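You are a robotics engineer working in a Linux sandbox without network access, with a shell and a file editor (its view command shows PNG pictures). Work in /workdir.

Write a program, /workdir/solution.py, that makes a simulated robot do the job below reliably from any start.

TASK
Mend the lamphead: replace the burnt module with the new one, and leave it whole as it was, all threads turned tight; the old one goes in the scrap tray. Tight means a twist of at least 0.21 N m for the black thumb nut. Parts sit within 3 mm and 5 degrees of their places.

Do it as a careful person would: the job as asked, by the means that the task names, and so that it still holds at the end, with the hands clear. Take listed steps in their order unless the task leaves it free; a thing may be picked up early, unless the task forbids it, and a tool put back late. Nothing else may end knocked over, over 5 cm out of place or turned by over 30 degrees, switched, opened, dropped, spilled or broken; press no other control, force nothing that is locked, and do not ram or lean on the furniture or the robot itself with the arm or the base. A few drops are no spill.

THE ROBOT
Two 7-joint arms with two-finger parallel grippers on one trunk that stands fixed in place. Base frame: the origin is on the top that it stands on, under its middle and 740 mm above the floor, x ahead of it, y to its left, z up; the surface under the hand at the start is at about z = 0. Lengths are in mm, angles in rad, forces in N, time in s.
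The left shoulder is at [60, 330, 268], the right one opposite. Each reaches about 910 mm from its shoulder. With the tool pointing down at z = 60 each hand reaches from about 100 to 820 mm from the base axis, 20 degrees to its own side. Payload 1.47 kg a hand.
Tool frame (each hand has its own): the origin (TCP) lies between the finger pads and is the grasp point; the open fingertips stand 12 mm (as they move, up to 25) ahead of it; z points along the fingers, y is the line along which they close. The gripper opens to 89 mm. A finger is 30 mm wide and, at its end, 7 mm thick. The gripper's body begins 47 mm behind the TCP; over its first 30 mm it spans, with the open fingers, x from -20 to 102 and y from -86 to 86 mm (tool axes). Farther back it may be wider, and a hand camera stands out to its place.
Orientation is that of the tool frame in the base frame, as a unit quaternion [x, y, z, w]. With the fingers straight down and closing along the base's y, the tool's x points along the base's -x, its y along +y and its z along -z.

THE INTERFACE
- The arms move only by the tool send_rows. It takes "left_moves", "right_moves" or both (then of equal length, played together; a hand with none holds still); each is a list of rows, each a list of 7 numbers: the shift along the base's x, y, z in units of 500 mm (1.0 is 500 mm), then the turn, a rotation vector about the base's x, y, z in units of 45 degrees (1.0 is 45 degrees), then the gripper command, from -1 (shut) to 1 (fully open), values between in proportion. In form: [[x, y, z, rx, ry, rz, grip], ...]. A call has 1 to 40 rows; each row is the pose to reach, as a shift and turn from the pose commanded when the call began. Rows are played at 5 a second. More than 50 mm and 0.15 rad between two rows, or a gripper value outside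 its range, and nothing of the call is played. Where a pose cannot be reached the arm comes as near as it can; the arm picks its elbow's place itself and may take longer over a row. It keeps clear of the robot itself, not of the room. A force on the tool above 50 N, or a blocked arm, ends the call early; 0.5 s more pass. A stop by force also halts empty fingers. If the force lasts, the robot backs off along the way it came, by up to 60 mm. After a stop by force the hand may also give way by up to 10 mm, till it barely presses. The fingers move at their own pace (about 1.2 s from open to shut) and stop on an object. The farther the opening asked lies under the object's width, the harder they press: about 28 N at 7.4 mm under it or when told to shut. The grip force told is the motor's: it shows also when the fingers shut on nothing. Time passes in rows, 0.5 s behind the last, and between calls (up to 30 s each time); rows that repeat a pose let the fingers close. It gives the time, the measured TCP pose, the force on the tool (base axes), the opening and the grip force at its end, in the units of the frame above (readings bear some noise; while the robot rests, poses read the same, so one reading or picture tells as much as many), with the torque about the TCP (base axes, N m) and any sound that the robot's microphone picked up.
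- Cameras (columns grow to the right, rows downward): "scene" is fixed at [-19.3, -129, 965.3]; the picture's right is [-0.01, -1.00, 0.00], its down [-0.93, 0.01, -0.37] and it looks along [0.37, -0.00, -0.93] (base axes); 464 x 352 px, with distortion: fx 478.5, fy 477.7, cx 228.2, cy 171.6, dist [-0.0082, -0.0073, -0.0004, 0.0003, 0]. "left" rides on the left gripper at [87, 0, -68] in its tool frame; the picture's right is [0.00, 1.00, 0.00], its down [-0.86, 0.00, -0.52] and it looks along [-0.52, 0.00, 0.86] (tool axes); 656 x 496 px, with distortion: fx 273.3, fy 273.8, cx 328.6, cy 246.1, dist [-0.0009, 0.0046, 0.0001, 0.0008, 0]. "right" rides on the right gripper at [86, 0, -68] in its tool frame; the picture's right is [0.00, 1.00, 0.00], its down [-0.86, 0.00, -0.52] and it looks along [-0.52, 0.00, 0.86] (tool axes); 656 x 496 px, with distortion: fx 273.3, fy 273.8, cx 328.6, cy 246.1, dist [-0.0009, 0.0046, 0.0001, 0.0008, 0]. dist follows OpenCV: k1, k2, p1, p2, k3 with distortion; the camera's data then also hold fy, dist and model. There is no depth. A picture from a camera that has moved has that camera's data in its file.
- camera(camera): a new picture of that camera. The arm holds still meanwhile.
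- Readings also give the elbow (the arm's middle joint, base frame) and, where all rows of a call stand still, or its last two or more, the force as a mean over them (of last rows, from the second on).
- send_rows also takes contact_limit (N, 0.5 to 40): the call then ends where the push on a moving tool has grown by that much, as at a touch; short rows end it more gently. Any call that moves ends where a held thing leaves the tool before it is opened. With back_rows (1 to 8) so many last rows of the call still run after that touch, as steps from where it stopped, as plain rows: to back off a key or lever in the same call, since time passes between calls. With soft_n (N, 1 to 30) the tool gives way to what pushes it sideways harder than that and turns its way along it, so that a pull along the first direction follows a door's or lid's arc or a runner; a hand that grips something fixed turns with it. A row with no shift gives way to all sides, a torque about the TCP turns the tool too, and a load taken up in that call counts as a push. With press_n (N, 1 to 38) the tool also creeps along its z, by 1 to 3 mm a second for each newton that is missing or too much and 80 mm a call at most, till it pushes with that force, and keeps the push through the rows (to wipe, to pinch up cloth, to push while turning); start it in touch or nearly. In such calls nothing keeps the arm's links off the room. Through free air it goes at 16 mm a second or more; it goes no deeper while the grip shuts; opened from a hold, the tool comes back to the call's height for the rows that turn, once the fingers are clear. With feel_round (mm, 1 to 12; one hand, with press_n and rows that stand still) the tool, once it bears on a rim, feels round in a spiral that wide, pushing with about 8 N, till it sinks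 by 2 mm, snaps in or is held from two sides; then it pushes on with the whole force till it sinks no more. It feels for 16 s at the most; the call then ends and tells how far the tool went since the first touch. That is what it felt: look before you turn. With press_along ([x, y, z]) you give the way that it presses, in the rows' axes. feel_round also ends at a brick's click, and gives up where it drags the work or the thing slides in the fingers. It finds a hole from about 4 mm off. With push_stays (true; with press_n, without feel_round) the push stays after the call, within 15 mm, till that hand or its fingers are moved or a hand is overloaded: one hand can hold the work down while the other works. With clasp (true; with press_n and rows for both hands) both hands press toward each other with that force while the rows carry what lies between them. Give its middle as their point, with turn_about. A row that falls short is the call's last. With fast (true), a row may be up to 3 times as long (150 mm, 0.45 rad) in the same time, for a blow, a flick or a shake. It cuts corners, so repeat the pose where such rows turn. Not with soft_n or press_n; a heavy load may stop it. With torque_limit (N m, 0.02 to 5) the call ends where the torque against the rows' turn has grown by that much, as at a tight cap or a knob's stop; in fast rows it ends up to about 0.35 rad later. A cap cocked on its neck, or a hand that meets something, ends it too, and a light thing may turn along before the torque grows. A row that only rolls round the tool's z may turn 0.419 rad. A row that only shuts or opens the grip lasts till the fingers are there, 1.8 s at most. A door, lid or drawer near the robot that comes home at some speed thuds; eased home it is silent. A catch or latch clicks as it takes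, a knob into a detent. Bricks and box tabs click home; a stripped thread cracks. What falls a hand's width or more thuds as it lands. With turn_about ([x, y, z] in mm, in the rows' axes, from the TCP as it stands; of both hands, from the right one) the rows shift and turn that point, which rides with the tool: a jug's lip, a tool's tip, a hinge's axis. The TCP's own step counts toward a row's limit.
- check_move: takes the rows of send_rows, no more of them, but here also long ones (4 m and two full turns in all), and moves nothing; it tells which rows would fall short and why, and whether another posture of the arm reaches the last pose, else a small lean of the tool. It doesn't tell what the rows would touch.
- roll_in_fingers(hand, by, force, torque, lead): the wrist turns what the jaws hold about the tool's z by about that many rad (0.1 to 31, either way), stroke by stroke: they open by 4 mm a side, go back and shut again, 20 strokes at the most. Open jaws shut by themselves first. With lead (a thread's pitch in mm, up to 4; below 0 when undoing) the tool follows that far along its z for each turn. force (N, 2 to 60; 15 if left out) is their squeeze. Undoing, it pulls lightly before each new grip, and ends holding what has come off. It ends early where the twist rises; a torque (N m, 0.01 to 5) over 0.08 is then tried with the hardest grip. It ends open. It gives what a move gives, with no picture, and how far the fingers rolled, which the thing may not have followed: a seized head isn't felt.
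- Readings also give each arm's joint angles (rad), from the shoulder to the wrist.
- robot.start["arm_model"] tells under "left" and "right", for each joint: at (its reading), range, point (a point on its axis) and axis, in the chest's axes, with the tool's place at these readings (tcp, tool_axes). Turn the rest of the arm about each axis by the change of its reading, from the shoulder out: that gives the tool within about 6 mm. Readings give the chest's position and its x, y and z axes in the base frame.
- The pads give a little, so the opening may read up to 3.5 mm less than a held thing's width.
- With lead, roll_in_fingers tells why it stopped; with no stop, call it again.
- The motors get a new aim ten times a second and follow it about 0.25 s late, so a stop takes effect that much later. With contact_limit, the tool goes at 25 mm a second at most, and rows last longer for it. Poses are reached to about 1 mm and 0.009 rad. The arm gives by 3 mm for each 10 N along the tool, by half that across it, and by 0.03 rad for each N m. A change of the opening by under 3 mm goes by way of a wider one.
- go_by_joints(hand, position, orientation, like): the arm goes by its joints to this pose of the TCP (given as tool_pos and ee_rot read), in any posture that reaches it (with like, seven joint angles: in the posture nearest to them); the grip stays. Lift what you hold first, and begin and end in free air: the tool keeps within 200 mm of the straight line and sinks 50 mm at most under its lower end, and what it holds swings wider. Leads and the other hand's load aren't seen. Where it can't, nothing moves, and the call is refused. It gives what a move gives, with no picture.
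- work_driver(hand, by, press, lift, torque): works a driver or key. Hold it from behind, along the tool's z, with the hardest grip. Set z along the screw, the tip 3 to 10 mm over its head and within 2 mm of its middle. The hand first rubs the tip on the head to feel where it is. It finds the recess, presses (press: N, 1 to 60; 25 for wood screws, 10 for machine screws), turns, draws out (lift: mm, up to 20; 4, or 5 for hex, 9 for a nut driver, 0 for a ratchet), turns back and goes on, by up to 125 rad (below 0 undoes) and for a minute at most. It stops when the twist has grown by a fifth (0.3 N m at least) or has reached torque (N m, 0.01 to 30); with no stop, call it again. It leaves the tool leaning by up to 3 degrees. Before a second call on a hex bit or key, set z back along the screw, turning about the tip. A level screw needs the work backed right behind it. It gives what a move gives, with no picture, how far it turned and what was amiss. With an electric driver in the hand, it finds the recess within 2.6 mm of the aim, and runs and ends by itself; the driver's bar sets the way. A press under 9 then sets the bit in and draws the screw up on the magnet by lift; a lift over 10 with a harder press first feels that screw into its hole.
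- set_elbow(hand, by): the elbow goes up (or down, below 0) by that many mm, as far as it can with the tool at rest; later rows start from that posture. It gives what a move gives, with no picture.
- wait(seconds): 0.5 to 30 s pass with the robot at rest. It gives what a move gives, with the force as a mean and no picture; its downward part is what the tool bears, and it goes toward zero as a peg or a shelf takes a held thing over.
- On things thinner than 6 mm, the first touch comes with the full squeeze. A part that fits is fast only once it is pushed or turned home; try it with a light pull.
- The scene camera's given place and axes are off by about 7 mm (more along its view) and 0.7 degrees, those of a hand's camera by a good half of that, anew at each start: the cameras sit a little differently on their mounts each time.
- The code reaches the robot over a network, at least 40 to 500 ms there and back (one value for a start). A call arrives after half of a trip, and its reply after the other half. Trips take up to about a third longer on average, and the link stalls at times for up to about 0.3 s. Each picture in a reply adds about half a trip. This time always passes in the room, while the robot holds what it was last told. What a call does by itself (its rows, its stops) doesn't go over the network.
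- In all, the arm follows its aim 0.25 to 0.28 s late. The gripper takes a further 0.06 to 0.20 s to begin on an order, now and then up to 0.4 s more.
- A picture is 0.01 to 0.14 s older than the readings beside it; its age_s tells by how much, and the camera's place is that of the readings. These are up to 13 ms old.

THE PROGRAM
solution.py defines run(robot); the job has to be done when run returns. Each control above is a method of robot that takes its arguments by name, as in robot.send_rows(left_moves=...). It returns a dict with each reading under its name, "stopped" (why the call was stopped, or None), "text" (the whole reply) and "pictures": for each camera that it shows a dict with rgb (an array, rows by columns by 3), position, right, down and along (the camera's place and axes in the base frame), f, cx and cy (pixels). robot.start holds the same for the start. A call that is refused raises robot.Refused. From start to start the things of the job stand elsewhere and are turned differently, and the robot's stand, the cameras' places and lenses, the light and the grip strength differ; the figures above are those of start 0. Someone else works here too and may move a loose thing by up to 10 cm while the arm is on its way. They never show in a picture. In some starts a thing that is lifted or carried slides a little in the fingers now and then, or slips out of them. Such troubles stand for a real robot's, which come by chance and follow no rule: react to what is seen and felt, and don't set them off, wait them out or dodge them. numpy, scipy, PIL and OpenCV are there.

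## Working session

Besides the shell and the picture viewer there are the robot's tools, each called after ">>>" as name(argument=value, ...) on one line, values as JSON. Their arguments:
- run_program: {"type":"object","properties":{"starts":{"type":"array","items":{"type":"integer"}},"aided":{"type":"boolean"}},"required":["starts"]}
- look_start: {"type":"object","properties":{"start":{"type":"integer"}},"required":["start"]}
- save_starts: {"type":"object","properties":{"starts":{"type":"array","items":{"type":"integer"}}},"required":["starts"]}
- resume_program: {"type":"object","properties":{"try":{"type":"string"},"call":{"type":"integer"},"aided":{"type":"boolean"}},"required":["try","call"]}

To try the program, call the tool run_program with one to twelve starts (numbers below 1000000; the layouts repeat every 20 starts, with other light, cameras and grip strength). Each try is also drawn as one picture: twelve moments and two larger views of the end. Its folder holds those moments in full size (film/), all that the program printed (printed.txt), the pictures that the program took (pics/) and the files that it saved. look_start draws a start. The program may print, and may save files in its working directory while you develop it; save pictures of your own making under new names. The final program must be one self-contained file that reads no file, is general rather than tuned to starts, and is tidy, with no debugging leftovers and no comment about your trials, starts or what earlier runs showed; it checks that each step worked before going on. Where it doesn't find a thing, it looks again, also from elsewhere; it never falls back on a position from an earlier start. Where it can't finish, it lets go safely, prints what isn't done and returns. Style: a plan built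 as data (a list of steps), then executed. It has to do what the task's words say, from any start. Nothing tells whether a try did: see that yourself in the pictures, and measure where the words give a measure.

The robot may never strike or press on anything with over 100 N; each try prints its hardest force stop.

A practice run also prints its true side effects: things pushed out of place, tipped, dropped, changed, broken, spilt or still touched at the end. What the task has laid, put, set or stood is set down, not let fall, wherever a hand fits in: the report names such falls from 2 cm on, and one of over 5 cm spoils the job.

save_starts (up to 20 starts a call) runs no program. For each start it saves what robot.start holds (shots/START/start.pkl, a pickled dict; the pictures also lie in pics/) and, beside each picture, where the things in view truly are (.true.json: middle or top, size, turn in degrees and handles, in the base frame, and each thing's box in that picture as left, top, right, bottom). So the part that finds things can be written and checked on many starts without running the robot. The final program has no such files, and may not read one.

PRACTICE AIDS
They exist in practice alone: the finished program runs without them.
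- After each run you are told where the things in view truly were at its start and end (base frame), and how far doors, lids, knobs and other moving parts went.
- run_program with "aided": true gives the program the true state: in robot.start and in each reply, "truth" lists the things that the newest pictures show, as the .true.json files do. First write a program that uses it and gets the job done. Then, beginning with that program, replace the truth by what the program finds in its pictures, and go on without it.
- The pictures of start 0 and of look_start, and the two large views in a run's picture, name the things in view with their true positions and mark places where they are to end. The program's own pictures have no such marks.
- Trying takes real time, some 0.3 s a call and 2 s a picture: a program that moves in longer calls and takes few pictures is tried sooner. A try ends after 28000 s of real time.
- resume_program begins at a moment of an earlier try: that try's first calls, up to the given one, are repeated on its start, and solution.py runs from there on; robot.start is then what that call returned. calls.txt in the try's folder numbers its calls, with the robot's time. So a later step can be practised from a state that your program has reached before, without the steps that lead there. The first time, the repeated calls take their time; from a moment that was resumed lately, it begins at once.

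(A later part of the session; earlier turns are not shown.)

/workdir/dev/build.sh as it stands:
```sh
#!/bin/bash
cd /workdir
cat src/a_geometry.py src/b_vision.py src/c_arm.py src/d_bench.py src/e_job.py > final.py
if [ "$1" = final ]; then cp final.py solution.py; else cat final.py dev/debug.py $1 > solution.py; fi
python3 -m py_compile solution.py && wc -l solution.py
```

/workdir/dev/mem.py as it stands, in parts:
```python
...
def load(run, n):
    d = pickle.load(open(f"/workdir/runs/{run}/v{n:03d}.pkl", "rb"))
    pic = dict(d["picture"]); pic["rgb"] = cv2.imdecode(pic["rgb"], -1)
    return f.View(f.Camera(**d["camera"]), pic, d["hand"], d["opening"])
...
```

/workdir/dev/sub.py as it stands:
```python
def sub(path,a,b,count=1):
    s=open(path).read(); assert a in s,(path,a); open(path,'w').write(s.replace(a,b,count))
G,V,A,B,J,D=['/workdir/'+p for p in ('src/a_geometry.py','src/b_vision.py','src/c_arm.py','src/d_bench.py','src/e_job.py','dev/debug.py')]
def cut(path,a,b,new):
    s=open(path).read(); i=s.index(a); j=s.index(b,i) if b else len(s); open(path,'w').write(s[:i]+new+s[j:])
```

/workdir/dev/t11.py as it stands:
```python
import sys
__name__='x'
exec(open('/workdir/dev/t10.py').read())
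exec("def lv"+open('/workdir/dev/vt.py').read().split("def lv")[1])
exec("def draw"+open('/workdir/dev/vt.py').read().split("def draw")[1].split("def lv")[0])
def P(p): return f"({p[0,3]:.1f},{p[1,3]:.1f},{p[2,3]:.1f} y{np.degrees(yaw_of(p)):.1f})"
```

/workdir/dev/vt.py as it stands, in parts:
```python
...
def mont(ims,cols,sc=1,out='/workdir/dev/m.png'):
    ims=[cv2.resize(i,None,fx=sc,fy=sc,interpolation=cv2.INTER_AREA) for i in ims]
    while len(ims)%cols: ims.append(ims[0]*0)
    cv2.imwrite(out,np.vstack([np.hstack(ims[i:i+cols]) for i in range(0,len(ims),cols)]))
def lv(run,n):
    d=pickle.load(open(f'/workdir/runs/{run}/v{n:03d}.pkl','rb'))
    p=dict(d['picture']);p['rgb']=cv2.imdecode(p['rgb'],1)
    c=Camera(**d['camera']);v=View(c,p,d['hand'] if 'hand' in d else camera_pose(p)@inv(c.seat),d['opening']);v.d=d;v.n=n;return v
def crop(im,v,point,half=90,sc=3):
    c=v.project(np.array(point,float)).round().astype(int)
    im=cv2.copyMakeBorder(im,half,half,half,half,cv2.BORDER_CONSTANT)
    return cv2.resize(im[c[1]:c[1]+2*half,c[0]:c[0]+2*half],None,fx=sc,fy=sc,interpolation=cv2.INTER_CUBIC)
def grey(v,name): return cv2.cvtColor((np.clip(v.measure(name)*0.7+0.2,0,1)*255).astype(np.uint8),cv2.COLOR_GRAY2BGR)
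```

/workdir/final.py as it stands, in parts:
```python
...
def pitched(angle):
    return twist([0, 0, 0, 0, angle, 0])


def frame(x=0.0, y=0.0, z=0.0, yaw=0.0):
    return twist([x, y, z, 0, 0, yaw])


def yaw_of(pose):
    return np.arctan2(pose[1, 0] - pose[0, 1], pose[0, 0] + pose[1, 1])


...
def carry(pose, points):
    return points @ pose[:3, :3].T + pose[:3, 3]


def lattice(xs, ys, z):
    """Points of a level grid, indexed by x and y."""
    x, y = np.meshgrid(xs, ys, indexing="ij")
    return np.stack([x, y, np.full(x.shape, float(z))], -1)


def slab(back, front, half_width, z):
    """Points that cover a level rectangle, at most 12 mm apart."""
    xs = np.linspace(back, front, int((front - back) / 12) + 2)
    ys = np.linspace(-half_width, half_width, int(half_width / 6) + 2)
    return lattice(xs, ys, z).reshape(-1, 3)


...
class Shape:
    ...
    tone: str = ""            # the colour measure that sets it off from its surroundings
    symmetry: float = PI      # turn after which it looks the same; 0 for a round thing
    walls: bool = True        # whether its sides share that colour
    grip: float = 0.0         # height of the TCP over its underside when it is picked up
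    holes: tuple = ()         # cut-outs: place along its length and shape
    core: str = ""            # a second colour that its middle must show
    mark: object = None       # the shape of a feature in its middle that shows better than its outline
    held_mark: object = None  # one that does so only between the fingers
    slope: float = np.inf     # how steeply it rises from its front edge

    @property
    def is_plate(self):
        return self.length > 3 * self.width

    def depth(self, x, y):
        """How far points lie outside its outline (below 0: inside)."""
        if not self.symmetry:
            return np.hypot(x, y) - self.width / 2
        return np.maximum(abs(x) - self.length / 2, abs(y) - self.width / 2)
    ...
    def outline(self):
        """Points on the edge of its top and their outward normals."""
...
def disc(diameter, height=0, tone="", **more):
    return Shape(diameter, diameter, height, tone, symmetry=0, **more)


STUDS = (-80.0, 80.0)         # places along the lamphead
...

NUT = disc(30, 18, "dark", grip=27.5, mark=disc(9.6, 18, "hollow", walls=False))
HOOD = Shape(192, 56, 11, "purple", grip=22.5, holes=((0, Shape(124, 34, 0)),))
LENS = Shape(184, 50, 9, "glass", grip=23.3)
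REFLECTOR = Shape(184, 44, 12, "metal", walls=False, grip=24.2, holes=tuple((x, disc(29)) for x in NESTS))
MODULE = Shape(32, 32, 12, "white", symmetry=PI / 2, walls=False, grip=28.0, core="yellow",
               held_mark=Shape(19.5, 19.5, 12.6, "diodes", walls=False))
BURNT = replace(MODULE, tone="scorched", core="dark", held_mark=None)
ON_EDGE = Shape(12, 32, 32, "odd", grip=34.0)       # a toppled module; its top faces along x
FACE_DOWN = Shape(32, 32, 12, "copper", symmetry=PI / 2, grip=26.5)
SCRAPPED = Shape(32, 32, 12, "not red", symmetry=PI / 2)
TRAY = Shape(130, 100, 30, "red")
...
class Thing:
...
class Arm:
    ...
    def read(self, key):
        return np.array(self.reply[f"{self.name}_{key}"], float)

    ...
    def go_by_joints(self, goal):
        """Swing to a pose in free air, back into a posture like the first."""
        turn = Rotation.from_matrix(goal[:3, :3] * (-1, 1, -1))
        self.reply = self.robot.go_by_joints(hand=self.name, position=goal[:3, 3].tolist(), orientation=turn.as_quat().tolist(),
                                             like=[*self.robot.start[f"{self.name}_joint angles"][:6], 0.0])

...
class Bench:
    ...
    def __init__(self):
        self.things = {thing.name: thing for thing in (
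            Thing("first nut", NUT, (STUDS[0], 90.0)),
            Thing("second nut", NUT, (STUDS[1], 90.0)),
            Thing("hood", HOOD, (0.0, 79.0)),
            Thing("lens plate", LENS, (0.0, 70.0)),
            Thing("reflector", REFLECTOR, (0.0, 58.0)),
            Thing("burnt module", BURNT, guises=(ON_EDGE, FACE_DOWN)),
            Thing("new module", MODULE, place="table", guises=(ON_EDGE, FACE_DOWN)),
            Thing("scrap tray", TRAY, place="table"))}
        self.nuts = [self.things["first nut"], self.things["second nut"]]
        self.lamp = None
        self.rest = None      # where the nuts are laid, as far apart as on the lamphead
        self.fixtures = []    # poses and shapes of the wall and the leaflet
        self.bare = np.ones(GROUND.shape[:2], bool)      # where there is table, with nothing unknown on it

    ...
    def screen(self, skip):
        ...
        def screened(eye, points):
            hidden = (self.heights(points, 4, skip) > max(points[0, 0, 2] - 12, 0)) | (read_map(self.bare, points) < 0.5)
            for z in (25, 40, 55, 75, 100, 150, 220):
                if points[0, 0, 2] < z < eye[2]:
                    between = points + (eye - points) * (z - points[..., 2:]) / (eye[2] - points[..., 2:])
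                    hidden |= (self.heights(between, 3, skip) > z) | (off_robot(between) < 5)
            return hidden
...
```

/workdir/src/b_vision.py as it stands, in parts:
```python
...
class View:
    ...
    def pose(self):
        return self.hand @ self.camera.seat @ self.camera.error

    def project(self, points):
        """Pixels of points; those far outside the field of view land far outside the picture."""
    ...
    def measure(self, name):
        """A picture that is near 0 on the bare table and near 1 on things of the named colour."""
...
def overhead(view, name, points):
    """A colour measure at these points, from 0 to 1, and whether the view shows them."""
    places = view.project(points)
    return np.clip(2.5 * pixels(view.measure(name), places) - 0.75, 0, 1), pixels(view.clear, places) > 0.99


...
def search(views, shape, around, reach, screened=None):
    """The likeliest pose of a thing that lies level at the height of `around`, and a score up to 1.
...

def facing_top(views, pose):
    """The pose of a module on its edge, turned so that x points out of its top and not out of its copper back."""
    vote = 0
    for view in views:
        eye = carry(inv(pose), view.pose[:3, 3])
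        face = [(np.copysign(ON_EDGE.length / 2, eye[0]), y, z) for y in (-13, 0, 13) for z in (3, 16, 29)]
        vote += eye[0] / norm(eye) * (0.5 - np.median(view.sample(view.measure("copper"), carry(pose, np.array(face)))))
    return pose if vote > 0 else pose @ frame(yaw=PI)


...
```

```bash
cd /workdir; grep -v -E "s (send_rows|check_move|camera)$" runs/026_start48/calls.txt | awk '$2>700' | tr '\n' ';'; echo; python3 - <<'EOF'
import cv2, numpy as np, glob
fs=sorted(glob.glob('/workdir/runs/026_start48/film/*'))
ims=[cv2.imread(f) for f in fs[6:11]]
print([f.split('/')[-1] for f in fs], ims[0].shape)
cv2.imwrite('/workdir/dev/m.png',np.hstack([cv2.resize(i,None,fx=0.9,fy=0.9) for i in (ims[0],ims[1],ims[3])]))
EOF
cat > solution.py <<'EOF'
def run(robot):
    r = robot.start
    print({k: v for k, v in r.items() if k.startswith("right_")}, r["stopped"])
    print([(j["range"]) for j in r["arm_model"]["right"]["joints"]] if "arm_model" in r and "joints" in r["arm_model"]["right"] else list(r))
EOF
python3 -c "
import pickle
d=pickle.load(open('/workdir/shots/8/start.pkl','rb'))
print(d['arm_model']['right']); print(d['right_joint angles'], d['left_joint angles'])"
```

```text
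178 735.0 s set_elbow;189 756.4 s set_elbow;196 770.1 s set_elbow;216 798.4 s set_elbow;224 815.0 s set_elbow;233 832.1 s set_elbow;246 857.6 s set_elbow;266 894.9 s set_elbow;277 916.9 s set_elbow;301 960.9 s set_elbow;311 981.1 s set_elbow;335 1023.0 s set_elbow;347 1047.2 s set_elbow;357 1067.5 s set_elbow;362 1157.8 s roll_in_fingers;363 1222.1 s roll_in_fingers;364 1248.0 s roll_in_fingers;369 1260.6 s set_elbow;370 1261.8 s set_elbow;374 1270.4 s set_elbow;383 1285.2 s set_elbow;392 1362.4 s roll_in_fingers;393 1424.8 s roll_in_fingers;394 1427.8 s roll_in_fingers;403 1447.5 s set_elbow;408 1520.9 s roll_in_fingers;410 1585.5 s roll_in_fingers;412 1631.8 s roll_in_fingers;417 1643.5 s set_elbow;418 1644.7 s set_elbow;421 1651.0 s set_elbow;436 1677.0 s set_elbow;445 1752.7 s roll_in_fingers;446 1756.4 s roll_in_fingers;455 1776.0 s set_elbow;463 1852.5 s roll_in_fingers;465 1885.8 s roll_in_fingers;470 1899.4 s set_elbow;471 1900.6 s set_elbow;474 1907.0 s set_elbow;489 1932.2 s set_elbow;496 2009.2 s roll_in_fingers;497 2012.7 s roll_in_fingers;506 2032.8 s set_elbow;511 2104.0 s roll_in_fingers;513 2137.0 s roll_in_fingers;518 2148.9 s set_elbow;519 2150.1 s set_elbow;522 2156.9 s set_elbow;538 2183.9 s set_elbow;542 2252.9 s roll_in_fingers;543 2318.1 s roll_in_fingers;544 2343.2 s roll_in_fingers;549 2356.6 s set_elbow;550 2357.8 s set_elbow;554 2363.2 s set_elbow;561 2385.2 s roll_in_fingers;565 2391.2 s set_elbow;566 2392.4 s set_elbow;569 2397.1 s set_elbow;573 2414.3 s roll_in_fingers;577 2420.2 s set_elbow;578 2421.5 s set_elbow;581 2426.5 s set_elbow;586 2435.3 s set_elbow;
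['00_0s.png', '01_39s.png', '02_82s.png', '03_106s.png', '04_222s.png', '05_517s.png', '06_743s.png', '07_1025s.png', '08_1438s.png', '09_1753s.png', '10_2137s.png', '11_2445s.png'] (400, 640, 3)
{'at': [1.2898, -0.94038, -0.75782, 2.09754, -0.60423, 1.78303, -2.50542], 'range': [[-3.05433, 3.05433], [-2.02458, 2.05949], [-3.05433, 3.05433], [-0.05236, 3.15905], [-3.05433, 3.05433], [-1.65806, 3.10669], [-3.05433, 3.05433]], 'point': [[60.0, -330.0, 0.0], [60.0, -330.0, 0.0], [-5.6, -557.4, 172.7], [35.3, -545.8, 203.5], [319.9, -390.3, 338.1], [319.9, -390.3, 338.1], [381.0, -345.1, 241.1]], 'axis': [[0.0, 0.0, 1.0], [-0.9608, 0.2774, 0.0], [-0.2241, -0.7761, 0.5895], [-0.5854, 0.5907, 0.5553], [0.7862, 0.5809, 0.2109], [-0.5942, 0.8043, -0.0001], [0.0002, 0.0, -1.0]], 'slides': [False, False, False, False, False, False, False], 'tcp': [381.0, -345.1, 91.3], 'tool_axes': [[-1.0, -0.0002, -0.0002], [-0.0002, 1.0, 0.0], [0.0002, 0.0, -1.0]]}
[1.29, -0.941, -0.757, 2.098, -0.604, 1.784, -2.506] [0.553, 0.199, 0.192, 1.546, -0.038, 1.4, -2.395]
```

View /workdir/dev/m.png

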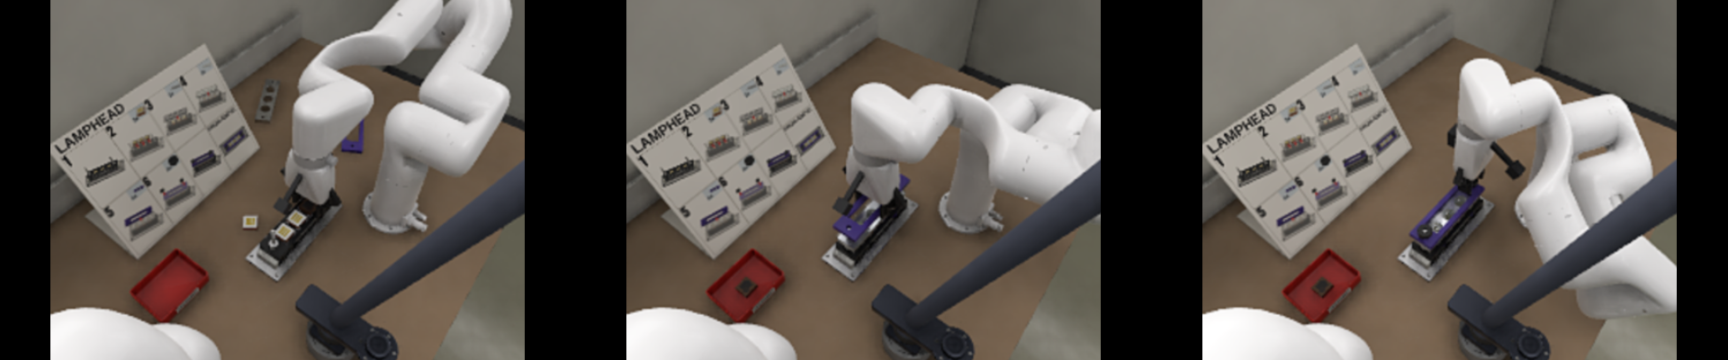

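```bash
cd /workdir; cat > solution.py <<'EOF'
import numpy as np
def run(robot):
    r = robot.start
    def show(t): print(t, r["right_tool_pos"], r["right_joint angles"], r["right_elbow"], r["stopped"])
    show("start")
    r = robot.send_rows(right_moves=[[0, 0, k * 0.04, 0, 0, 0, 0.1] for k in (1, 2, 2)]); show("up")
    r = robot.set_elbow(hand="right", by=300); show("elbow"); print(r["text"][:300])
    p = np.array(r["right_tool_pos"]); d = (np.array([380, -330, 250]) - p) / 500
    r = robot.send_rows(right_moves=[[*(d * k / 10), 0, 0, 0, 0.1] for k in range(1, 11)]); show("out")
    r = robot.set_elbow(hand="right", by=300); show("elbow"); print(r["text"][:300])
    try:
        r = robot.go_by_joints(hand="right", position=[400, -330, 300], orientation=[1, 0, 0, 0], like=[0, -0.4, 0, 1.2, 0, 1.5, 0]); show("joints"); print(r["text"][:300])
    except robot.Refused as e:
        print("refused", e)
EOF
for f in runs/023_start38/log.txt runs/027_start48/log.txt; do grep -E "raise_elbow" $f | sed -E 's/.*@\(([^ ]*) .* j/\1 /' | head -14; echo; done
```

```text
198.2,-110.9,201.1 [0.8, -0.8, 0.1, 2.7, 0.1, 1.2, 2.5]
199.3,30.7,147.7 [0.6, -0.2, 0.6, 2.5, 0.2, 0.8, -0.1]
199.8,-130.2,146.8 [1.2, -0.8, -0.2, 2.9, -0.2, 1.0, 0.2]
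199.9,-48.6,107.1 [3.1, 0.9, -1.9, 2.7, 0.9, 1.1, -1.2]
320.7,228.1,83.0 [1.1, 0.6, 0.1, 1.6, -0.1, 0.9, -0.4]
199.6,29.6,156.1 [0.6, -0.2, 0.6, 2.5, 0.1, 0.9, -0.1]
199.7,-130.6,156.8 [0.8, -0.8, 0.2, 2.9, 0.2, 1.0, -0.1]
200.7,31.0,148.4 [0.8, -0.2, 0.4, 2.5, 0.1, 0.8, -0.1]
201.0,-129.1,148.4 [0.8, -0.8, 0.2, 2.9, 0.2, 1.0, -0.1]

201.0,-209.4,200.6 [0.5, -1.1, 0.2, 2.9, 0.2, 1.4, -1.8]
199.4,-210.8,200.4 [0.5, -1.1, 0.1, 2.9, 0.1, 1.4, -1.0]
199.4,-211.0,200.8 [0.5, -1.2, 0.2, 2.9, 0.2, 1.4, 1.3]
200.4,-209.5,198.9 [0.5, -1.1, 0.1, 2.9, 0.1, 1.4, 2.1]
200.1,-149.9,150.2 [1.5, -1.0, -0.6, 2.9, -0.6, 1.2, -1.8]
199.2,-69.9,146.9 [1.3, -0.5, -0.2, 2.8, -0.1, 0.9, 0.1]
200.4,-229.5,149.3 [0.6, -1.2, -0.0, 3.1, -0.0, 1.3, 0.0]
200.0,-229.8,147.1 [0.5, -1.2, 0.1, 3.1, 0.1, 1.3, -0.1]
200.1,-229.7,147.3 [0.5, -1.2, 0.1, 3.1, 0.1, 1.3, -0.1]
```

>>> resume_program(try="026_start48", call=394)

```text
start 48: the program ran to its end; ended at 1441 s after 5 calls; force stops 0; side effects: none; picture: runs/028_start48/film.png
truly, at the start (base frame, mm): module middle [200.0, -106.0, 51.0], turned -90.0 degrees; module middle [200.0, -150.0, 51.0], turned -90.0 degrees; module middle [296.0, -101.0, 6.0], turned 37.0 degrees; reflector block middle [200.0, -150.0, 64.0], turned -90.0 degrees; lens plate middle [200.0, -150.0, 77.0], turned -90.0 degrees; lamp hood middle [200.0, -150.0, 84.0], turned -90.0 degrees; black thumb nut middle [200.0, -70.0, 99.0], turned -90.0 degrees; black thumb nut middle [200.0, -230.0, 99.0], turned -90.0 degrees; burnt module middle [200.0, -194.0, 51.0], turned -90.0 degrees; scrap top [320.0, 120.0, 4.0], turned -90.0 degrees; lamphead leaflet middle [527.0, -86.0, 133.0], turned -89.0 degrees; scrap tray middle [320.0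, 120.0, 15.0], turned -90.0 degrees
truly, at the end (base frame, mm): module middle [200.0, -106.0, 51.0], turned -90.0 degrees; module middle [200.0, -150.0, 51.0], turned -90.0 degrees; module middle [200.0, -194.0, 51.0], turned 90.0 degrees; reflector block middle [201.0, -150.0, 64.0], turned -90.0 degrees; lens plate middle [200.0, -149.0, 77.0], turned -90.0 degrees; lamp hood middle [201.0, -149.0, 84.0], turned -90.0 degrees; black thumb nut middle [200.0, -70.0, 99.0], turned 80.0 degrees; black thumb nut middle [200.0, -230.0, 99.0], turned 50.0 degrees; burnt module middle [320.0, 122.0, 10.0], turned -87.0 degrees; scrap top [320.0, 120.0, 4.0], turned -90.0 degrees; lamphead leaflet middle [527.0, -86.0, 133.0], turned -89.0 degrees
start [200.4, -230.1, 117.2] [2.588, 2.053, -2.117, 3.021, 1.1, 2.114, 2.646] [-148.5, -149.7, 159.8] the wrist has no room to roll
up [199.9, -230.0, 157.6] [2.508, 1.908, -2.318, 2.932, 0.908, 2.046, 2.616] [-150.0, -127.1, 205.2] None
elbow [200.0, -230.1, 157.4] [3.011, 1.466, -2.487, 3.002, 0.663, 1.576, 3.023] [-219.2, -257.3, 342.1] None
time_s: 1430.5
left_tool_pos: [329.4, 599.8, 380.5]
left_ee_rot: [0.706, 0.708, -0.001, 0.001]
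left_ft_force: [0.1, -0.5, 0.1]
left_wrist_torque: [-0.03, 0.01, 0.01]
left_opening: 88.7
left_grip_force: 0.0
left_joint angles: [-0.476, -0.321, -0.251, 1.918, -0.077, 1.539, 0.862]
left_elbow: [14.3, 32
out [381.2, -330.4, 250.1] [2.128, 0.803, -2.363, 2.433, 0.555, 1.381, 2.538] [-5.0, -152.9, 498.7] None
elbow [380.4, -329.9, 250.0] [2.81, 0.557, -2.869, 2.468, 0.166, 1.215, 2.913] [-41.1, -281.0, 545.7] None
time_s: 1434.8
left_tool_pos: [329.4, 599.8, 380.6]
left_ee_rot: [0.706, 0.708, -0.001, 0.001]
left_ft_force: [0.8, 0.1, 0.1]
left_wrist_torque: [0.03, -0.01, -0.02]
left_opening: 88.7
left_grip_force: 0.2
left_joint angles: [-0.475, -0.321, -0.251, 1.918, -0.075, 1.539, 0.862]
left_elbow: [14.3, 32
joints [400.0, -329.4, 300.0] [-1.025, -0.717, 0.752, 2.255, 0.466, 1.468, -0.463] [5.7, -170.0, 516.1] None
time_s: 1441.2
left_tool_pos: [329.4, 599.8, 380.5]
left_ee_rot: [0.706, 0.708, -0.001, 0.001]
left_ft_force: [0.8, 0.0, -0.5]
left_wrist_torque: [0.0, -0.01, 0.05]
left_opening: 88.7
left_grip_force: 0.0
left_joint angles: [-0.476, -0.321, -0.251, 1.918, -0.077, 1.538, 0.862]
left_elbow: [14.3, 320
```

```bash
cd /workdir; cat runs/021_start5/printed.txt | head; grep -E "nut\[[^]]*\]y[-0-9.]+t180" runs/021_start5/log.txt runs/021_start3/log.txt | cut -c1-170 | head -12; cat > dev/t14.py <<'EOF'
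exec(open('/workdir/dev/t11.py').read())
def rim(r,z,n=48): return np.array([(r*np.cos(a),r*np.sin(a),z) for a in np.arange(n)*2*PI/n])
def bright(v): return np.clip((v.rgb[...,::-1].astype(float)/255)**0.6*330,0,255).astype(np.uint8).copy()
def over(v,pose,rings,half=45,sc=4):
    im=crop(bright(v),v,pose[:3,3]+(0,0,9),half,sc); c=v.project(pose[:3,3]+(0,0,9)).round()
    for r,z,col in rings:
        for q in v.project(carry(pose,rim(r,z))): cv2.circle(im,tuple(int(k) for k in ((q-c+half+0.5)*sc).round()),1,col,-1)
    return im
if __name__=='x' and len(sys.argv)>1:
    ims=[]
    R='027_start46'
    v=lv(R,55); ims.append(over(v,v.hand@frame(0.6,0,-27.5),[(15,18,(0,255,0)),(15,6,(0,0,255)),(4.8,18,(255,255,0))],60,3))
    for n in (57,58,59,70,71,72):
        v=lv(R,n); ims.append(over(v,frame(408,-405.3) if n<60 else frame(419,-529),[],30,6))
    for n in map(int,sys.argv[1:]):
        v=lv('021_start5',n); ims.append(over(v,frame(226,-446),[],30,6))
    mont(ims,4)
EOF
```

```text
[586] DROP second nut (200.7,-490.5,37.2 y149.7 l0.0,-0.1)
[589] unscrew the second nut: the second nut slipped out of the fingers
[762] DROP burnt module (333.8,-27.9,54.3 y-99.2 l0.1,-0.1)
[765] put the burnt module in the scrap tray: the burnt module slipped out of the fingers
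[858] DROP new module (301.9,-324.0,36.9 y-28.7 l-0.1,0.1)
[862] set the new module in: the new module slipped out of the fingers
[974] put the reflector back: the right hand fell short of its goal
[1224] DROP first nut (307.5,-335.5,33.2 y-175.7 l-0.0,0.5)
[1227] screw the first nut on: the first nut slipped out of the fingers
[1355] screw the first nut on: the first nut is nowhere to be seen
runs/021_start5/log.txt:[600] look right 21 (250.3,-510.0,167.8 y64.0 l-0.4,0.2) module[260.0, -400.0, 6.0]y8.0t0 black thumb nut[279.0, -631.0, 9.0]y145.0t0 black thumb 
runs/021_start5/log.txt:[612] look right 22 (268.6,-512.6,150.5 y-111.0 l0.1,-0.1) module[260.0, -400.0, 6.0]y8.0t0 black thumb nut[279.0, -631.0, 9.0]y145.0t0 black thum
runs/021_start5/log.txt:[619] look right 23 (260.9,-471.8,151.1 y138.7 l0.1,-0.2) module[260.0, -400.0, 6.0]y8.0t0 black thumb nut[226.0, -446.0, 9.0]y109.0t180
runs/021_start5/log.txt:[625] look right 24 (294.1,-467.4,149.9 y52.0 l0.1,0.1) module[260.0, -400.0, 6.0]y8.0t0 black thumb nut[226.0, -446.0, 9.0]y109.0t180
runs/021_start5/log.txt:[661] look right 25 (359.4,-539.0,58.3 y-60.0 l0.0,0.2) lamp hood[359.0, -539.0, 50.0]y-60.0t0 black thumb nut[279.0, -631.0, 9.0]y145.0t0 black t
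runs/021_start5/log.txt:[668] look right 26 (359.7,-540.6,76.7 y-60.1 l-0.0,0.3) lamp hood[361.0, -540.0, 6.0]y-60.0t0 black thumb nut[279.0, -631.0, 9.0]y145.0t0 black t
runs/021_start5/log.txt:[699] look right 27 (141.1,-621.5,58.8 y120.0 l0.2,0.1) lens plate[141.0, -620.0, 52.0]y120.0t0 black thumb nut[226.0, -446.0, 9.0]y109.0t180
runs/021_start5/log.txt:[706] look right 28 (139.5,-620.0,73.9 y120.0 l0.2,0.4) lens plate[140.0, -619.0, 7.0]y121.0t0 black thumb nut[226.0, -446.0, 9.0]y109.0t180
runs/021_start5/log.txt:[735] look right 29 (321.0,-260.2,61.6 y-90.3 l-0.1,-0.1) reflector block[321.0, -259.0, 54.0]y-90.0t0 black thumb nut[226.0, -446.0, 9.0]y109.0t1
runs/021_start5/log.txt:[742] look right 30 (316.7,-261.0,75.4 y-89.8 l-0.0,-0.2) reflector block[318.0, -261.0, 6.0]y-90.0t0 black thumb nut[226.0, -446.0, 9.0]y109.0t18
runs/021_start5/log.txt:[747] look right 31 (203.2,-197.4,152.2 y-89.8 l-0.0,-0.2) black thumb nut[226.0, -446.0, 9.0]y109.0t180
runs/021_start5/log.txt:[775] look right 32 (307.9,-25.7,168.1 y174.5 l-0.1,-0.0) black thumb nut[226.0, -446.0, 9.0]y109.0t180 burnt module[330.0, -32.0, 6.0]y-98.0t0
```

```bash
cd /workdir; python3 dev/t14.py 22 23 24; grep -E "nut" runs/021_start5/log.txt | awk '{t=substr($1,2,length($1)-2)+0; if(t>1224)print}' | cut -c1-200 | head -24
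```

```text
[1227] !!!!! screw the first nut on the first nut slipped out of the fingers
[1227]    lost first nut (307.4,-335.9,33.1 y-175.8 l0.2,0.3)
[1231] ===== screw the first nut on
[1238] look right 81 (325.5,-311.2,169.7 y98.5 l0.1,-0.2) black thumb nut[308.0, -348.0, 12.0]y-157.0t42 black thumb nut[200.0, -494.0, 9.0]y108.0t180
[1248] look right 82 (331.7,-375.6,151.5 y-87.4 l-0.2,0.2) black thumb nut[308.0, -348.0, 12.0]y-157.0t42 black thumb nut[200.0, -494.0, 9.0]y108.0t180
[1255] look right 83 (303.5,-346.4,150.1 y170.2 l-0.1,-0.1) black thumb nut[308.0, -348.0, 12.0]y-157.0t42 black thumb nut[200.0, -494.0, 9.0]y108.0t180
[1261] look right 84 (332.2,-327.0,149.6 y83.7 l0.2,0.1) black thumb nut[308.0, -348.0, 12.0]y-157.0t42 black thumb nut[200.0, -494.0, 9.0]y108.0t180
[1261] measure . first nut [view82 view83 view84] (308.2,-349.1,0.0 y-175.8 l0.0,0.0) -> False (307.4,-335.9,33.1 y-175.8 l0.2,0.3)dark
[1273] look right 85 (333.6,-359.9,219.7 y-84.1 l-0.2,0.0) black thumb nut[308.0, -348.0, 12.0]y-157.0t42 black thumb nut[200.0, -494.0, 9.0]y108.0t180
[1280] look right 86 (304.4,-333.2,259.5 y172.8 l0.1,-0.1) black thumb nut[308.0, -348.0, 12.0]y-157.0t42 black thumb nut[200.0, -494.0, 9.0]y108.0t180
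[1285] look right 87 (166.0,-64.4,149.6 y150.3 l-0.3,0.2) black thumb nut[308.0, -348.0, 12.0]y-157.0t42 black thumb nut[200.0, -494.0, 9.0]y108.0t180
[1296] look right 88 (214.9,-87.0,150.8 y-19.7 l0.2,-0.2) black thumb nut[308.0, -348.0, 12.0]y-157.0t42 black thumb nut[200.0, -494.0, 9.0]y108.0t180
[1303] look right 89 (177.1,-99.8,151.0 y-122.8 l-0.0,0.2) black thumb nut[308.0, -348.0, 12.0]y-157.0t42 black thumb nut[200.0, -494.0, 9.0]y108.0t180
[1303] measure . first nut [view87 view88 view89] (110.2,-197.1,0.0 y-175.8 l0.0,0.0) -> False (307.4,-335.9,33.1 y-175.8 l0.2,0.3)dark
[1312] look right 90 (332.0,-310.3,259.0 y86.6 l0.1,-0.2) black thumb nut[308.0, -348.0, 12.0]y-157.0t42 black thumb nut[200.0, -494.0, 9.0]y108.0t180
[1324] look right 91 (330.2,-360.8,299.0 y-83.8 l-0.2,0.4) black thumb nut[308.0, -348.0, 12.0]y-157.0t42 black thumb nut[200.0, -494.0, 9.0]y108.0t180
[1331] look right 92 (306.1,-334.3,300.3 y173.0 l0.4,-0.2) black thumb nut[308.0, -348.0, 12.0]y-157.0t42 black thumb nut[200.0, -494.0, 9.0]y108.0t180
[1336] look right 93 (165.4,-15.1,149.3 y154.5 l-0.4,-0.2) black thumb nut[308.0, -348.0, 12.0]y-157.0t42 black thumb nut[200.0, -494.0, 9.0]y108.0t180
[1348] look right 94 (216.7,-34.7,150.3 y-15.7 l-0.0,0.2) black thumb nut[308.0, -348.0, 12.0]y-157.0t42 black thumb nut[200.0, -494.0, 9.0]y108.0t180
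[1355] look right 95 (177.9,-49.6,151.4 y-118.8 l0.1,0.1) black thumb nut[308.0, -348.0, 12.0]y-157.0t42 black thumb nut[200.0, -494.0, 9.0]y108.0t180
[1355] measure . first nut [view93 view94 view95] (120.2,-27.1,0.0 y-175.8 l0.0,0.0) -> False (307.4,-335.9,33.1 y-175.8 l0.2,0.3)dark
[1355] !!!!! screw the first nut on the first nut is nowhere to be seen
[1355] ===== screw the first nut on
[1364] look right 96 (330.6,-311.8,170.2 y86.7 l0.0,-0.2) black thumb nut[308.0, -348.0, 12.0]y-157.0t42 black thumb nut[200.0, -494.0, 9.0]y108.0t180
```

View /workdir/dev/m.png

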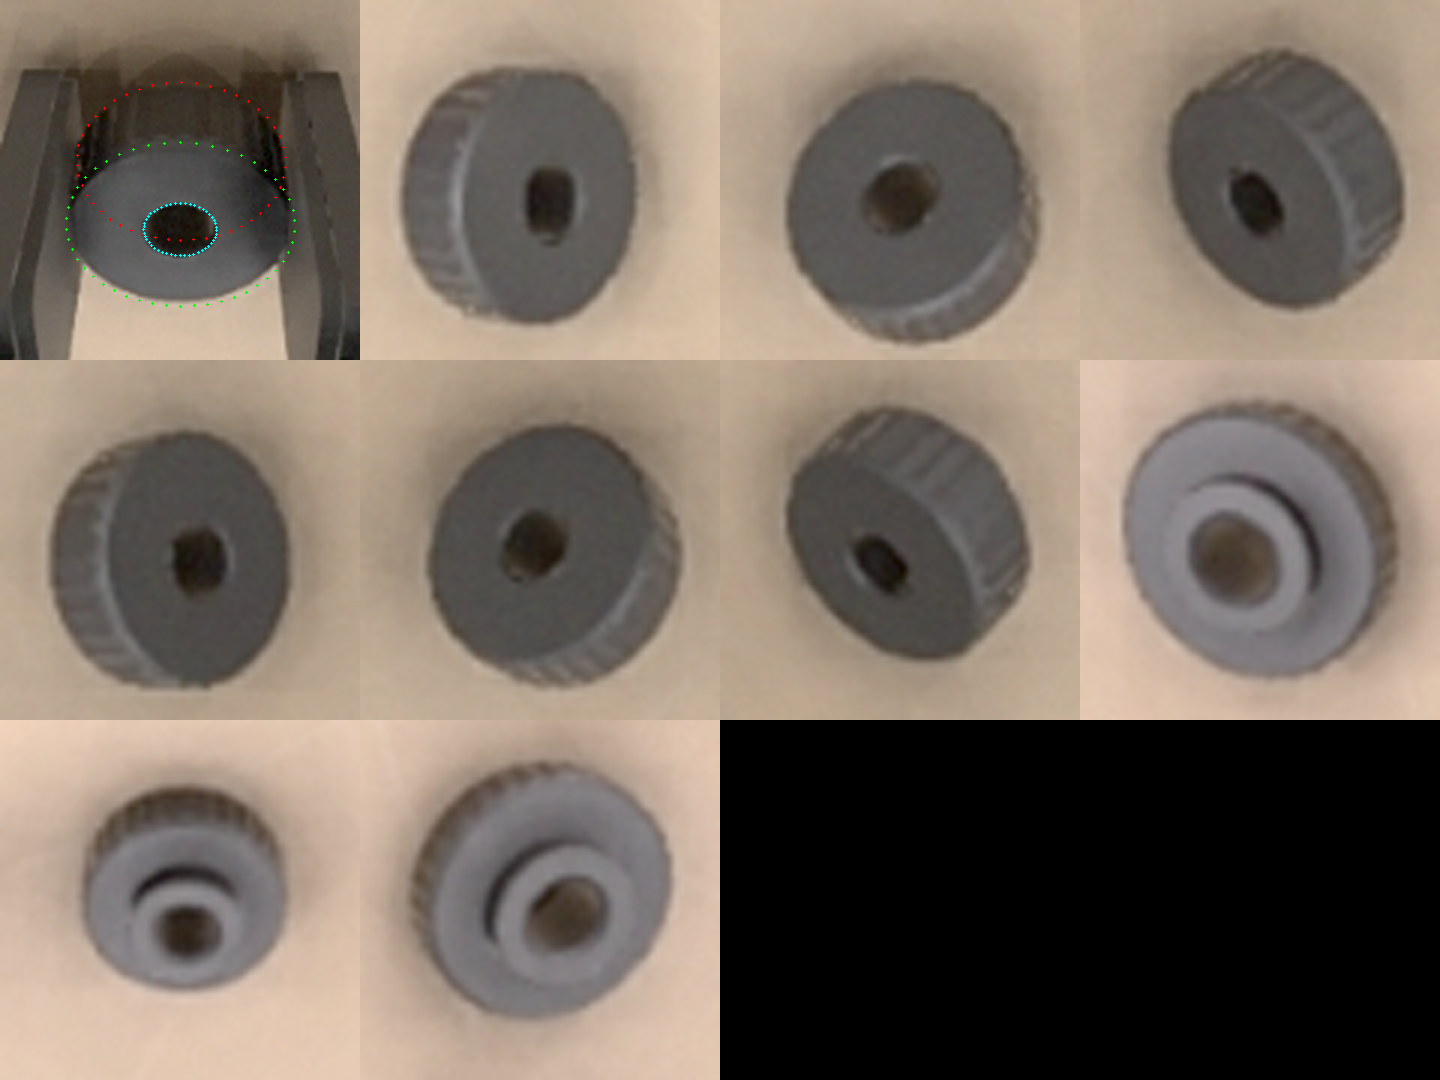

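```bash
cd /workdir; cp -r src dev/src_027; python3 - <<'EOF'
exec(open('dev/sub.py').read())
# ---- shapes
sub(G,'''    slope: float = np.inf     # how steeply it rises from its front edge
''','''    slope: float = np.inf     # how steeply it rises from its front edge
    tilt: float = 0.0         # how far a toppled thing's top has tipped, toward x
''')
sub(G,'''NUT = disc(30, 18, "dark", grip=27.5, mark=disc(9.6, 18, "hollow", walls=False))
''','''NUT = disc(30, 18, "dark", grip=27.5, mark=disc(9.6, 18, "hollow", walls=False))
NUT_RIMS = ((29.5, 6), (29.5, -6), (16, -12))       # diameters, and heights over the middle of its head
FALLEN_NUTS = (Shape(30, 30, 29, "dark", grip=29.0, tilt=0.73),
               Shape(18, 30, 30, "dark", grip=31.0, tilt=PI / 2),
               disc(30, 12, "dark", grip=27.5, tilt=PI))
''')
sub(G,'''ON_EDGE = Shape(12, 32, 32, "odd", grip=34.0)       # a toppled module; its top faces along x
FACE_DOWN = Shape(32, 32, 12, "copper", symmetry=PI / 2, grip=26.5)
''','''ON_EDGE = Shape(12, 32, 32, "odd", grip=34.0, tilt=PI / 2)
FACE_DOWN = Shape(32, 32, 12, "copper", symmetry=PI / 2, grip=26.5, tilt=PI)
''')
sub(B,'''            Thing("first nut", NUT, (STUDS[0], 90.0)),
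            Thing("second nut", NUT, (STUDS[1], 90.0)),''','''            Thing("first nut", NUT, (STUDS[0], 90.0), guises=FALLEN_NUTS),
            Thing("second nut", NUT, (STUDS[1], 90.0), guises=FALLEN_NUTS),''')
# ---- vision
sub(G,'''def slab(back''','''def cast(eye, points, z):
    """Where the lines of sight from an eye through the points are at the height z."""
    return eye + (points - eye) * (z - eye[2]) / (points[..., 2:] - eye[2])


def slab(back''')
sub(B,'''between = points + (eye - points) * (z - points[..., 2:]) / (eye[2] - points[..., 2:])''','''between = cast(eye, points, z)''')
sub(V,'''def facing_top(views''','''def fit_nut(views, shape, around):
    """The pose at which a nut that lies like this has the outline that the views show, and the share of it that fits."""
    rims = carry(pitched(shape.tilt), np.concatenate([disc(diameter, z).outline()[0] for diameter, z in NUT_RIMS]))
    rims[:, 2] -= rims[:, 2].min()
    ways, span = disc(1).outline()[1].T, np.arange(-32, 32, 0.4)
    plane = lattice(around[0, 3] + span, around[1, 3] + span, 12)
    extents = []
    for view in views:
        value, seen = overhead(view, shape.tone, plane)
        blobs = ndimage.label((value > 0.5) & seen)[0]
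        inner = blobs[(blobs > 0) & (norm(plane[..., :2] - around[:2, 3], axis=-1) < 10)]
        if not inner.size:
            return around, 0.0
        extents.append((plane[blobs == np.bincount(inner).argmax()] @ ways).max(0))

    def misfits(state):
        points = carry(frame(*state[:2], 0, state[2]), rims)
        return np.ravel([(cast(view.pose[:3, 3], points, 12) @ ways).max(0) for view in views]) - np.ravel(extents)

    fit = min((least_squares(misfits, [*around[:2, 3], yaw_of(around) + turn], loss="cauchy", f_scale=0.7, x_scale=(1, 1, 0.1))
               for turn in np.arange(6 if shape.symmetry else 1) * PI / 3), key=lambda fit: fit.cost)
    return frame(*fit.x[:2], 0, fit.x[2]), np.mean(1 / (1 + (fit.fun / 0.8) ** 2))


def facing_top(views''')
EOF
dev/build.sh; cat > dev/t15.py <<'EOF'
exec(open('/workdir/dev/t11.py').read())
cases=[('027_start46',(57,58,59),405.6,-407.3),('027_start46',(62,63,64),405.5,-406.4),('027_start46',(70,71,72),418.5,-529),('027_start46',(74,75,76),414.1,-534),
('021_start5',(22,23,24),226,-446),('021_start5',(82,83,84),308.2,-349.1),('021_start5',(87,88,89),110.2,-197.1),('021_start5',(93,94,95),120.2,-27.1),
('027_start46',(54,),422.6,-529.4),('027_start46',(60,),408.7,-405.2),('027_start46',(68,),420,-529.4),('027_start46',(77,),413.7,-534)]
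import re
L=open('/workdir/runs/021_start3/log.txt').read()
for m in re.finditer(r'measure \. \w+ nut \[view(\d+) view(\d+) view(\d+)\] \(([-\d.]+),([-\d.]+)',L): cases.append(('021_start3',tuple(map(int,m.groups()[:3])),float(m[4]),float(m[5])))
for R,ns,x,y in cases[:16]:
    vs=[lv(R,n) for n in ns]; out=[]; t=time.time()
    for s in (NUT,*FALLEN_NUTS):
        p,sc=search(vs,s,frame(x,y),10); q,su=fit_nut(vs,s,p); out.append(f"{sc:.2f} {su:.2f} {P(q)}")
    print(R[4:],ns[0],len(ns),' | '.join(out),f"{time.time()-t:.1f}s")
EOF
python3 dev/t15.py
```

```text
1631 solution.py
start46 57 3 0.97 0.67 (405.3,-405.8,0.0 y-78.7) | 0.82 0.71 (405.7,-405.7,0.0 y3.9) | 0.89 0.50 (404.4,-406.0,0.0 y8.8) | 0.97 0.49 (405.7,-405.2,0.0 y-180.0) 0.4s
start46 62 3 0.98 0.69 (405.3,-405.9,0.0 y-101.3) | 0.82 0.73 (405.7,-405.8,0.0 y-3.8) | 0.90 0.50 (404.4,-406.0,0.0 y6.6) | 0.97 0.48 (405.7,-405.1,0.0 y-33.8) 0.4s
start46 70 3 0.98 0.64 (417.5,-529.9,0.0 y90.0) | 0.83 0.70 (417.9,-529.9,0.0 y-2.9) | 0.90 0.51 (416.8,-530.1,0.0 y6.7) | 0.97 0.44 (417.8,-529.8,0.0 y112.5) 0.4s
start46 74 3 0.98 0.70 (414.1,-534.2,0.0 y90.0) | 0.84 0.63 (414.6,-534.4,0.0 y-27.7) | 0.87 0.45 (413.3,-534.6,0.0 y18.1) | 0.97 0.50 (415.1,-533.9,0.0 y90.0) 0.3s
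start5 22 3 0.97 0.40 (228.2,-448.5,0.0 y84.4) | 0.80 0.41 (227.8,-449.5,0.0 y-130.0) | 0.83 0.37 (230.2,-450.0,0.0 y-37.7) | 0.98 0.82 (226.1,-446.5,0.0 y0.0) 0.3s
start5 82 3 0.98 0.70 (308.8,-350.1,0.0 y-157.5) | 0.80 0.75 (309.2,-350.2,0.0 y-92.0) | 0.89 0.60 (309.1,-349.5,0.0 y-87.8) | 0.96 0.55 (307.5,-349.4,0.0 y-78.8) 0.5s
start5 87 3 0.38 0.00 (143.0,-168.3,0.0 y0.0) | 0.31 0.11 (159.3,-185.4,0.0 y108.4) | 0.35 0.00 (140.7,-172.6,0.0 y3.2) | 0.39 0.00 (143.0,-226.3,0.0 y0.0) 0.3s
start5 93 3 0.22 0.00 (147.0,-62.3,0.0 y0.0) | 0.20 0.00 (147.0,-62.3,0.0 y-62.4) | 0.23 0.00 (144.7,-58.6,0.0 y-90.0) | 0.21 0.00 (145.0,-62.3,0.0 y0.0) 0.1s
start46 54 1 0.90 0.64 (423.7,-529.9,0.0 y0.0) | 0.88 0.59 (425.8,-530.9,0.0 y24.1) | 0.92 0.55 (424.7,-530.6,0.0 y-28.5) | 0.87 0.48 (419.3,-527.2,0.0 y22.5) 0.1s
start46 60 1 0.86 0.48 (404.2,-405.0,0.0 y-33.8) | 0.89 0.63 (406.1,-405.8,0.0 y27.0) | 0.88 0.50 (405.3,-406.1,0.0 y173.7) | 0.82 0.44 (399.3,-402.4,0.0 y-11.3) 0.1s
start46 68 1 0.90 0.56 (416.8,-529.1,0.0 y101.2) | 0.90 0.65 (418.5,-529.8,0.0 y23.2) | 0.89 0.55 (417.7,-529.6,0.0 y-26.4) | 0.86 0.45 (412.6,-526.6,0.0 y-0.0) 0.1s
start46 77 1 0.93 0.63 (414.8,-534.4,0.0 y-11.2) | 0.89 0.64 (416.2,-535.2,0.0 y-78.5) | 0.92 0.49 (415.8,-534.4,0.0 y-47.8) | 0.90 0.46 (410.7,-532.2,0.0 y11.2) 0.1s
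start3 22 3 0.71 0.16 (232.4,48.2,0.0 y-90.0) | 0.68 0.20 (231.3,49.0,0.0 y-167.5) | 0.65 0.14 (232.9,55.0,0.0 y-48.2) | 0.71 0.26 (231.3,50.5,0.0 y0.0) 0.2s
```

```bash
cd /workdir; cat > dev/t16.py <<'EOF'
exec(open('/workdir/dev/t11.py').read())
cases=[('027_start46',(57,58,59),405.6,-407.3,1),('027_start46',(70,71,72),418.5,-529,1),('027_start46',(74,75,76),414.1,-534,0),
('021_start5',(22,23,24),226,-446,3),('021_start5',(82,83,84),308.2,-349.1,1),('021_start3',(22,23,24),231,51,3)]
ims=[]
for R,ns,x,y,k in cases:
    vs=[lv(R,n) for n in ns]; s=(NUT,*FALLEN_NUTS)[k]
    q,su=fit_nut(vs,s,frame(x,y))
    rims = carry(pitched(s.tilt), np.concatenate([disc(d, z).outline()[0] for d, z in NUT_RIMS])); rims[:, 2] -= rims[:, 2].min()
    for v in vs:
        half,sc=26,5; c=v.project(q[:3,3]+(0,0,12)).round()
        g=grey(v,'dark'); g[...,2]=np.where(v.measure('dark')>0.5,g[...,2],g[...,2]//3)
        im=crop(g,v,q[:3,3]+(0,0,12),half,sc)
        for p in v.project(carry(q,rims)): cv2.circle(im,tuple(int(k) for k in ((p-c+half+0.5)*sc).round()),1,(0,0,255),-1)
        ims.append(im)
mont(ims,6)
EOF
python3 dev/t16.py
```

```text
(no output)
```

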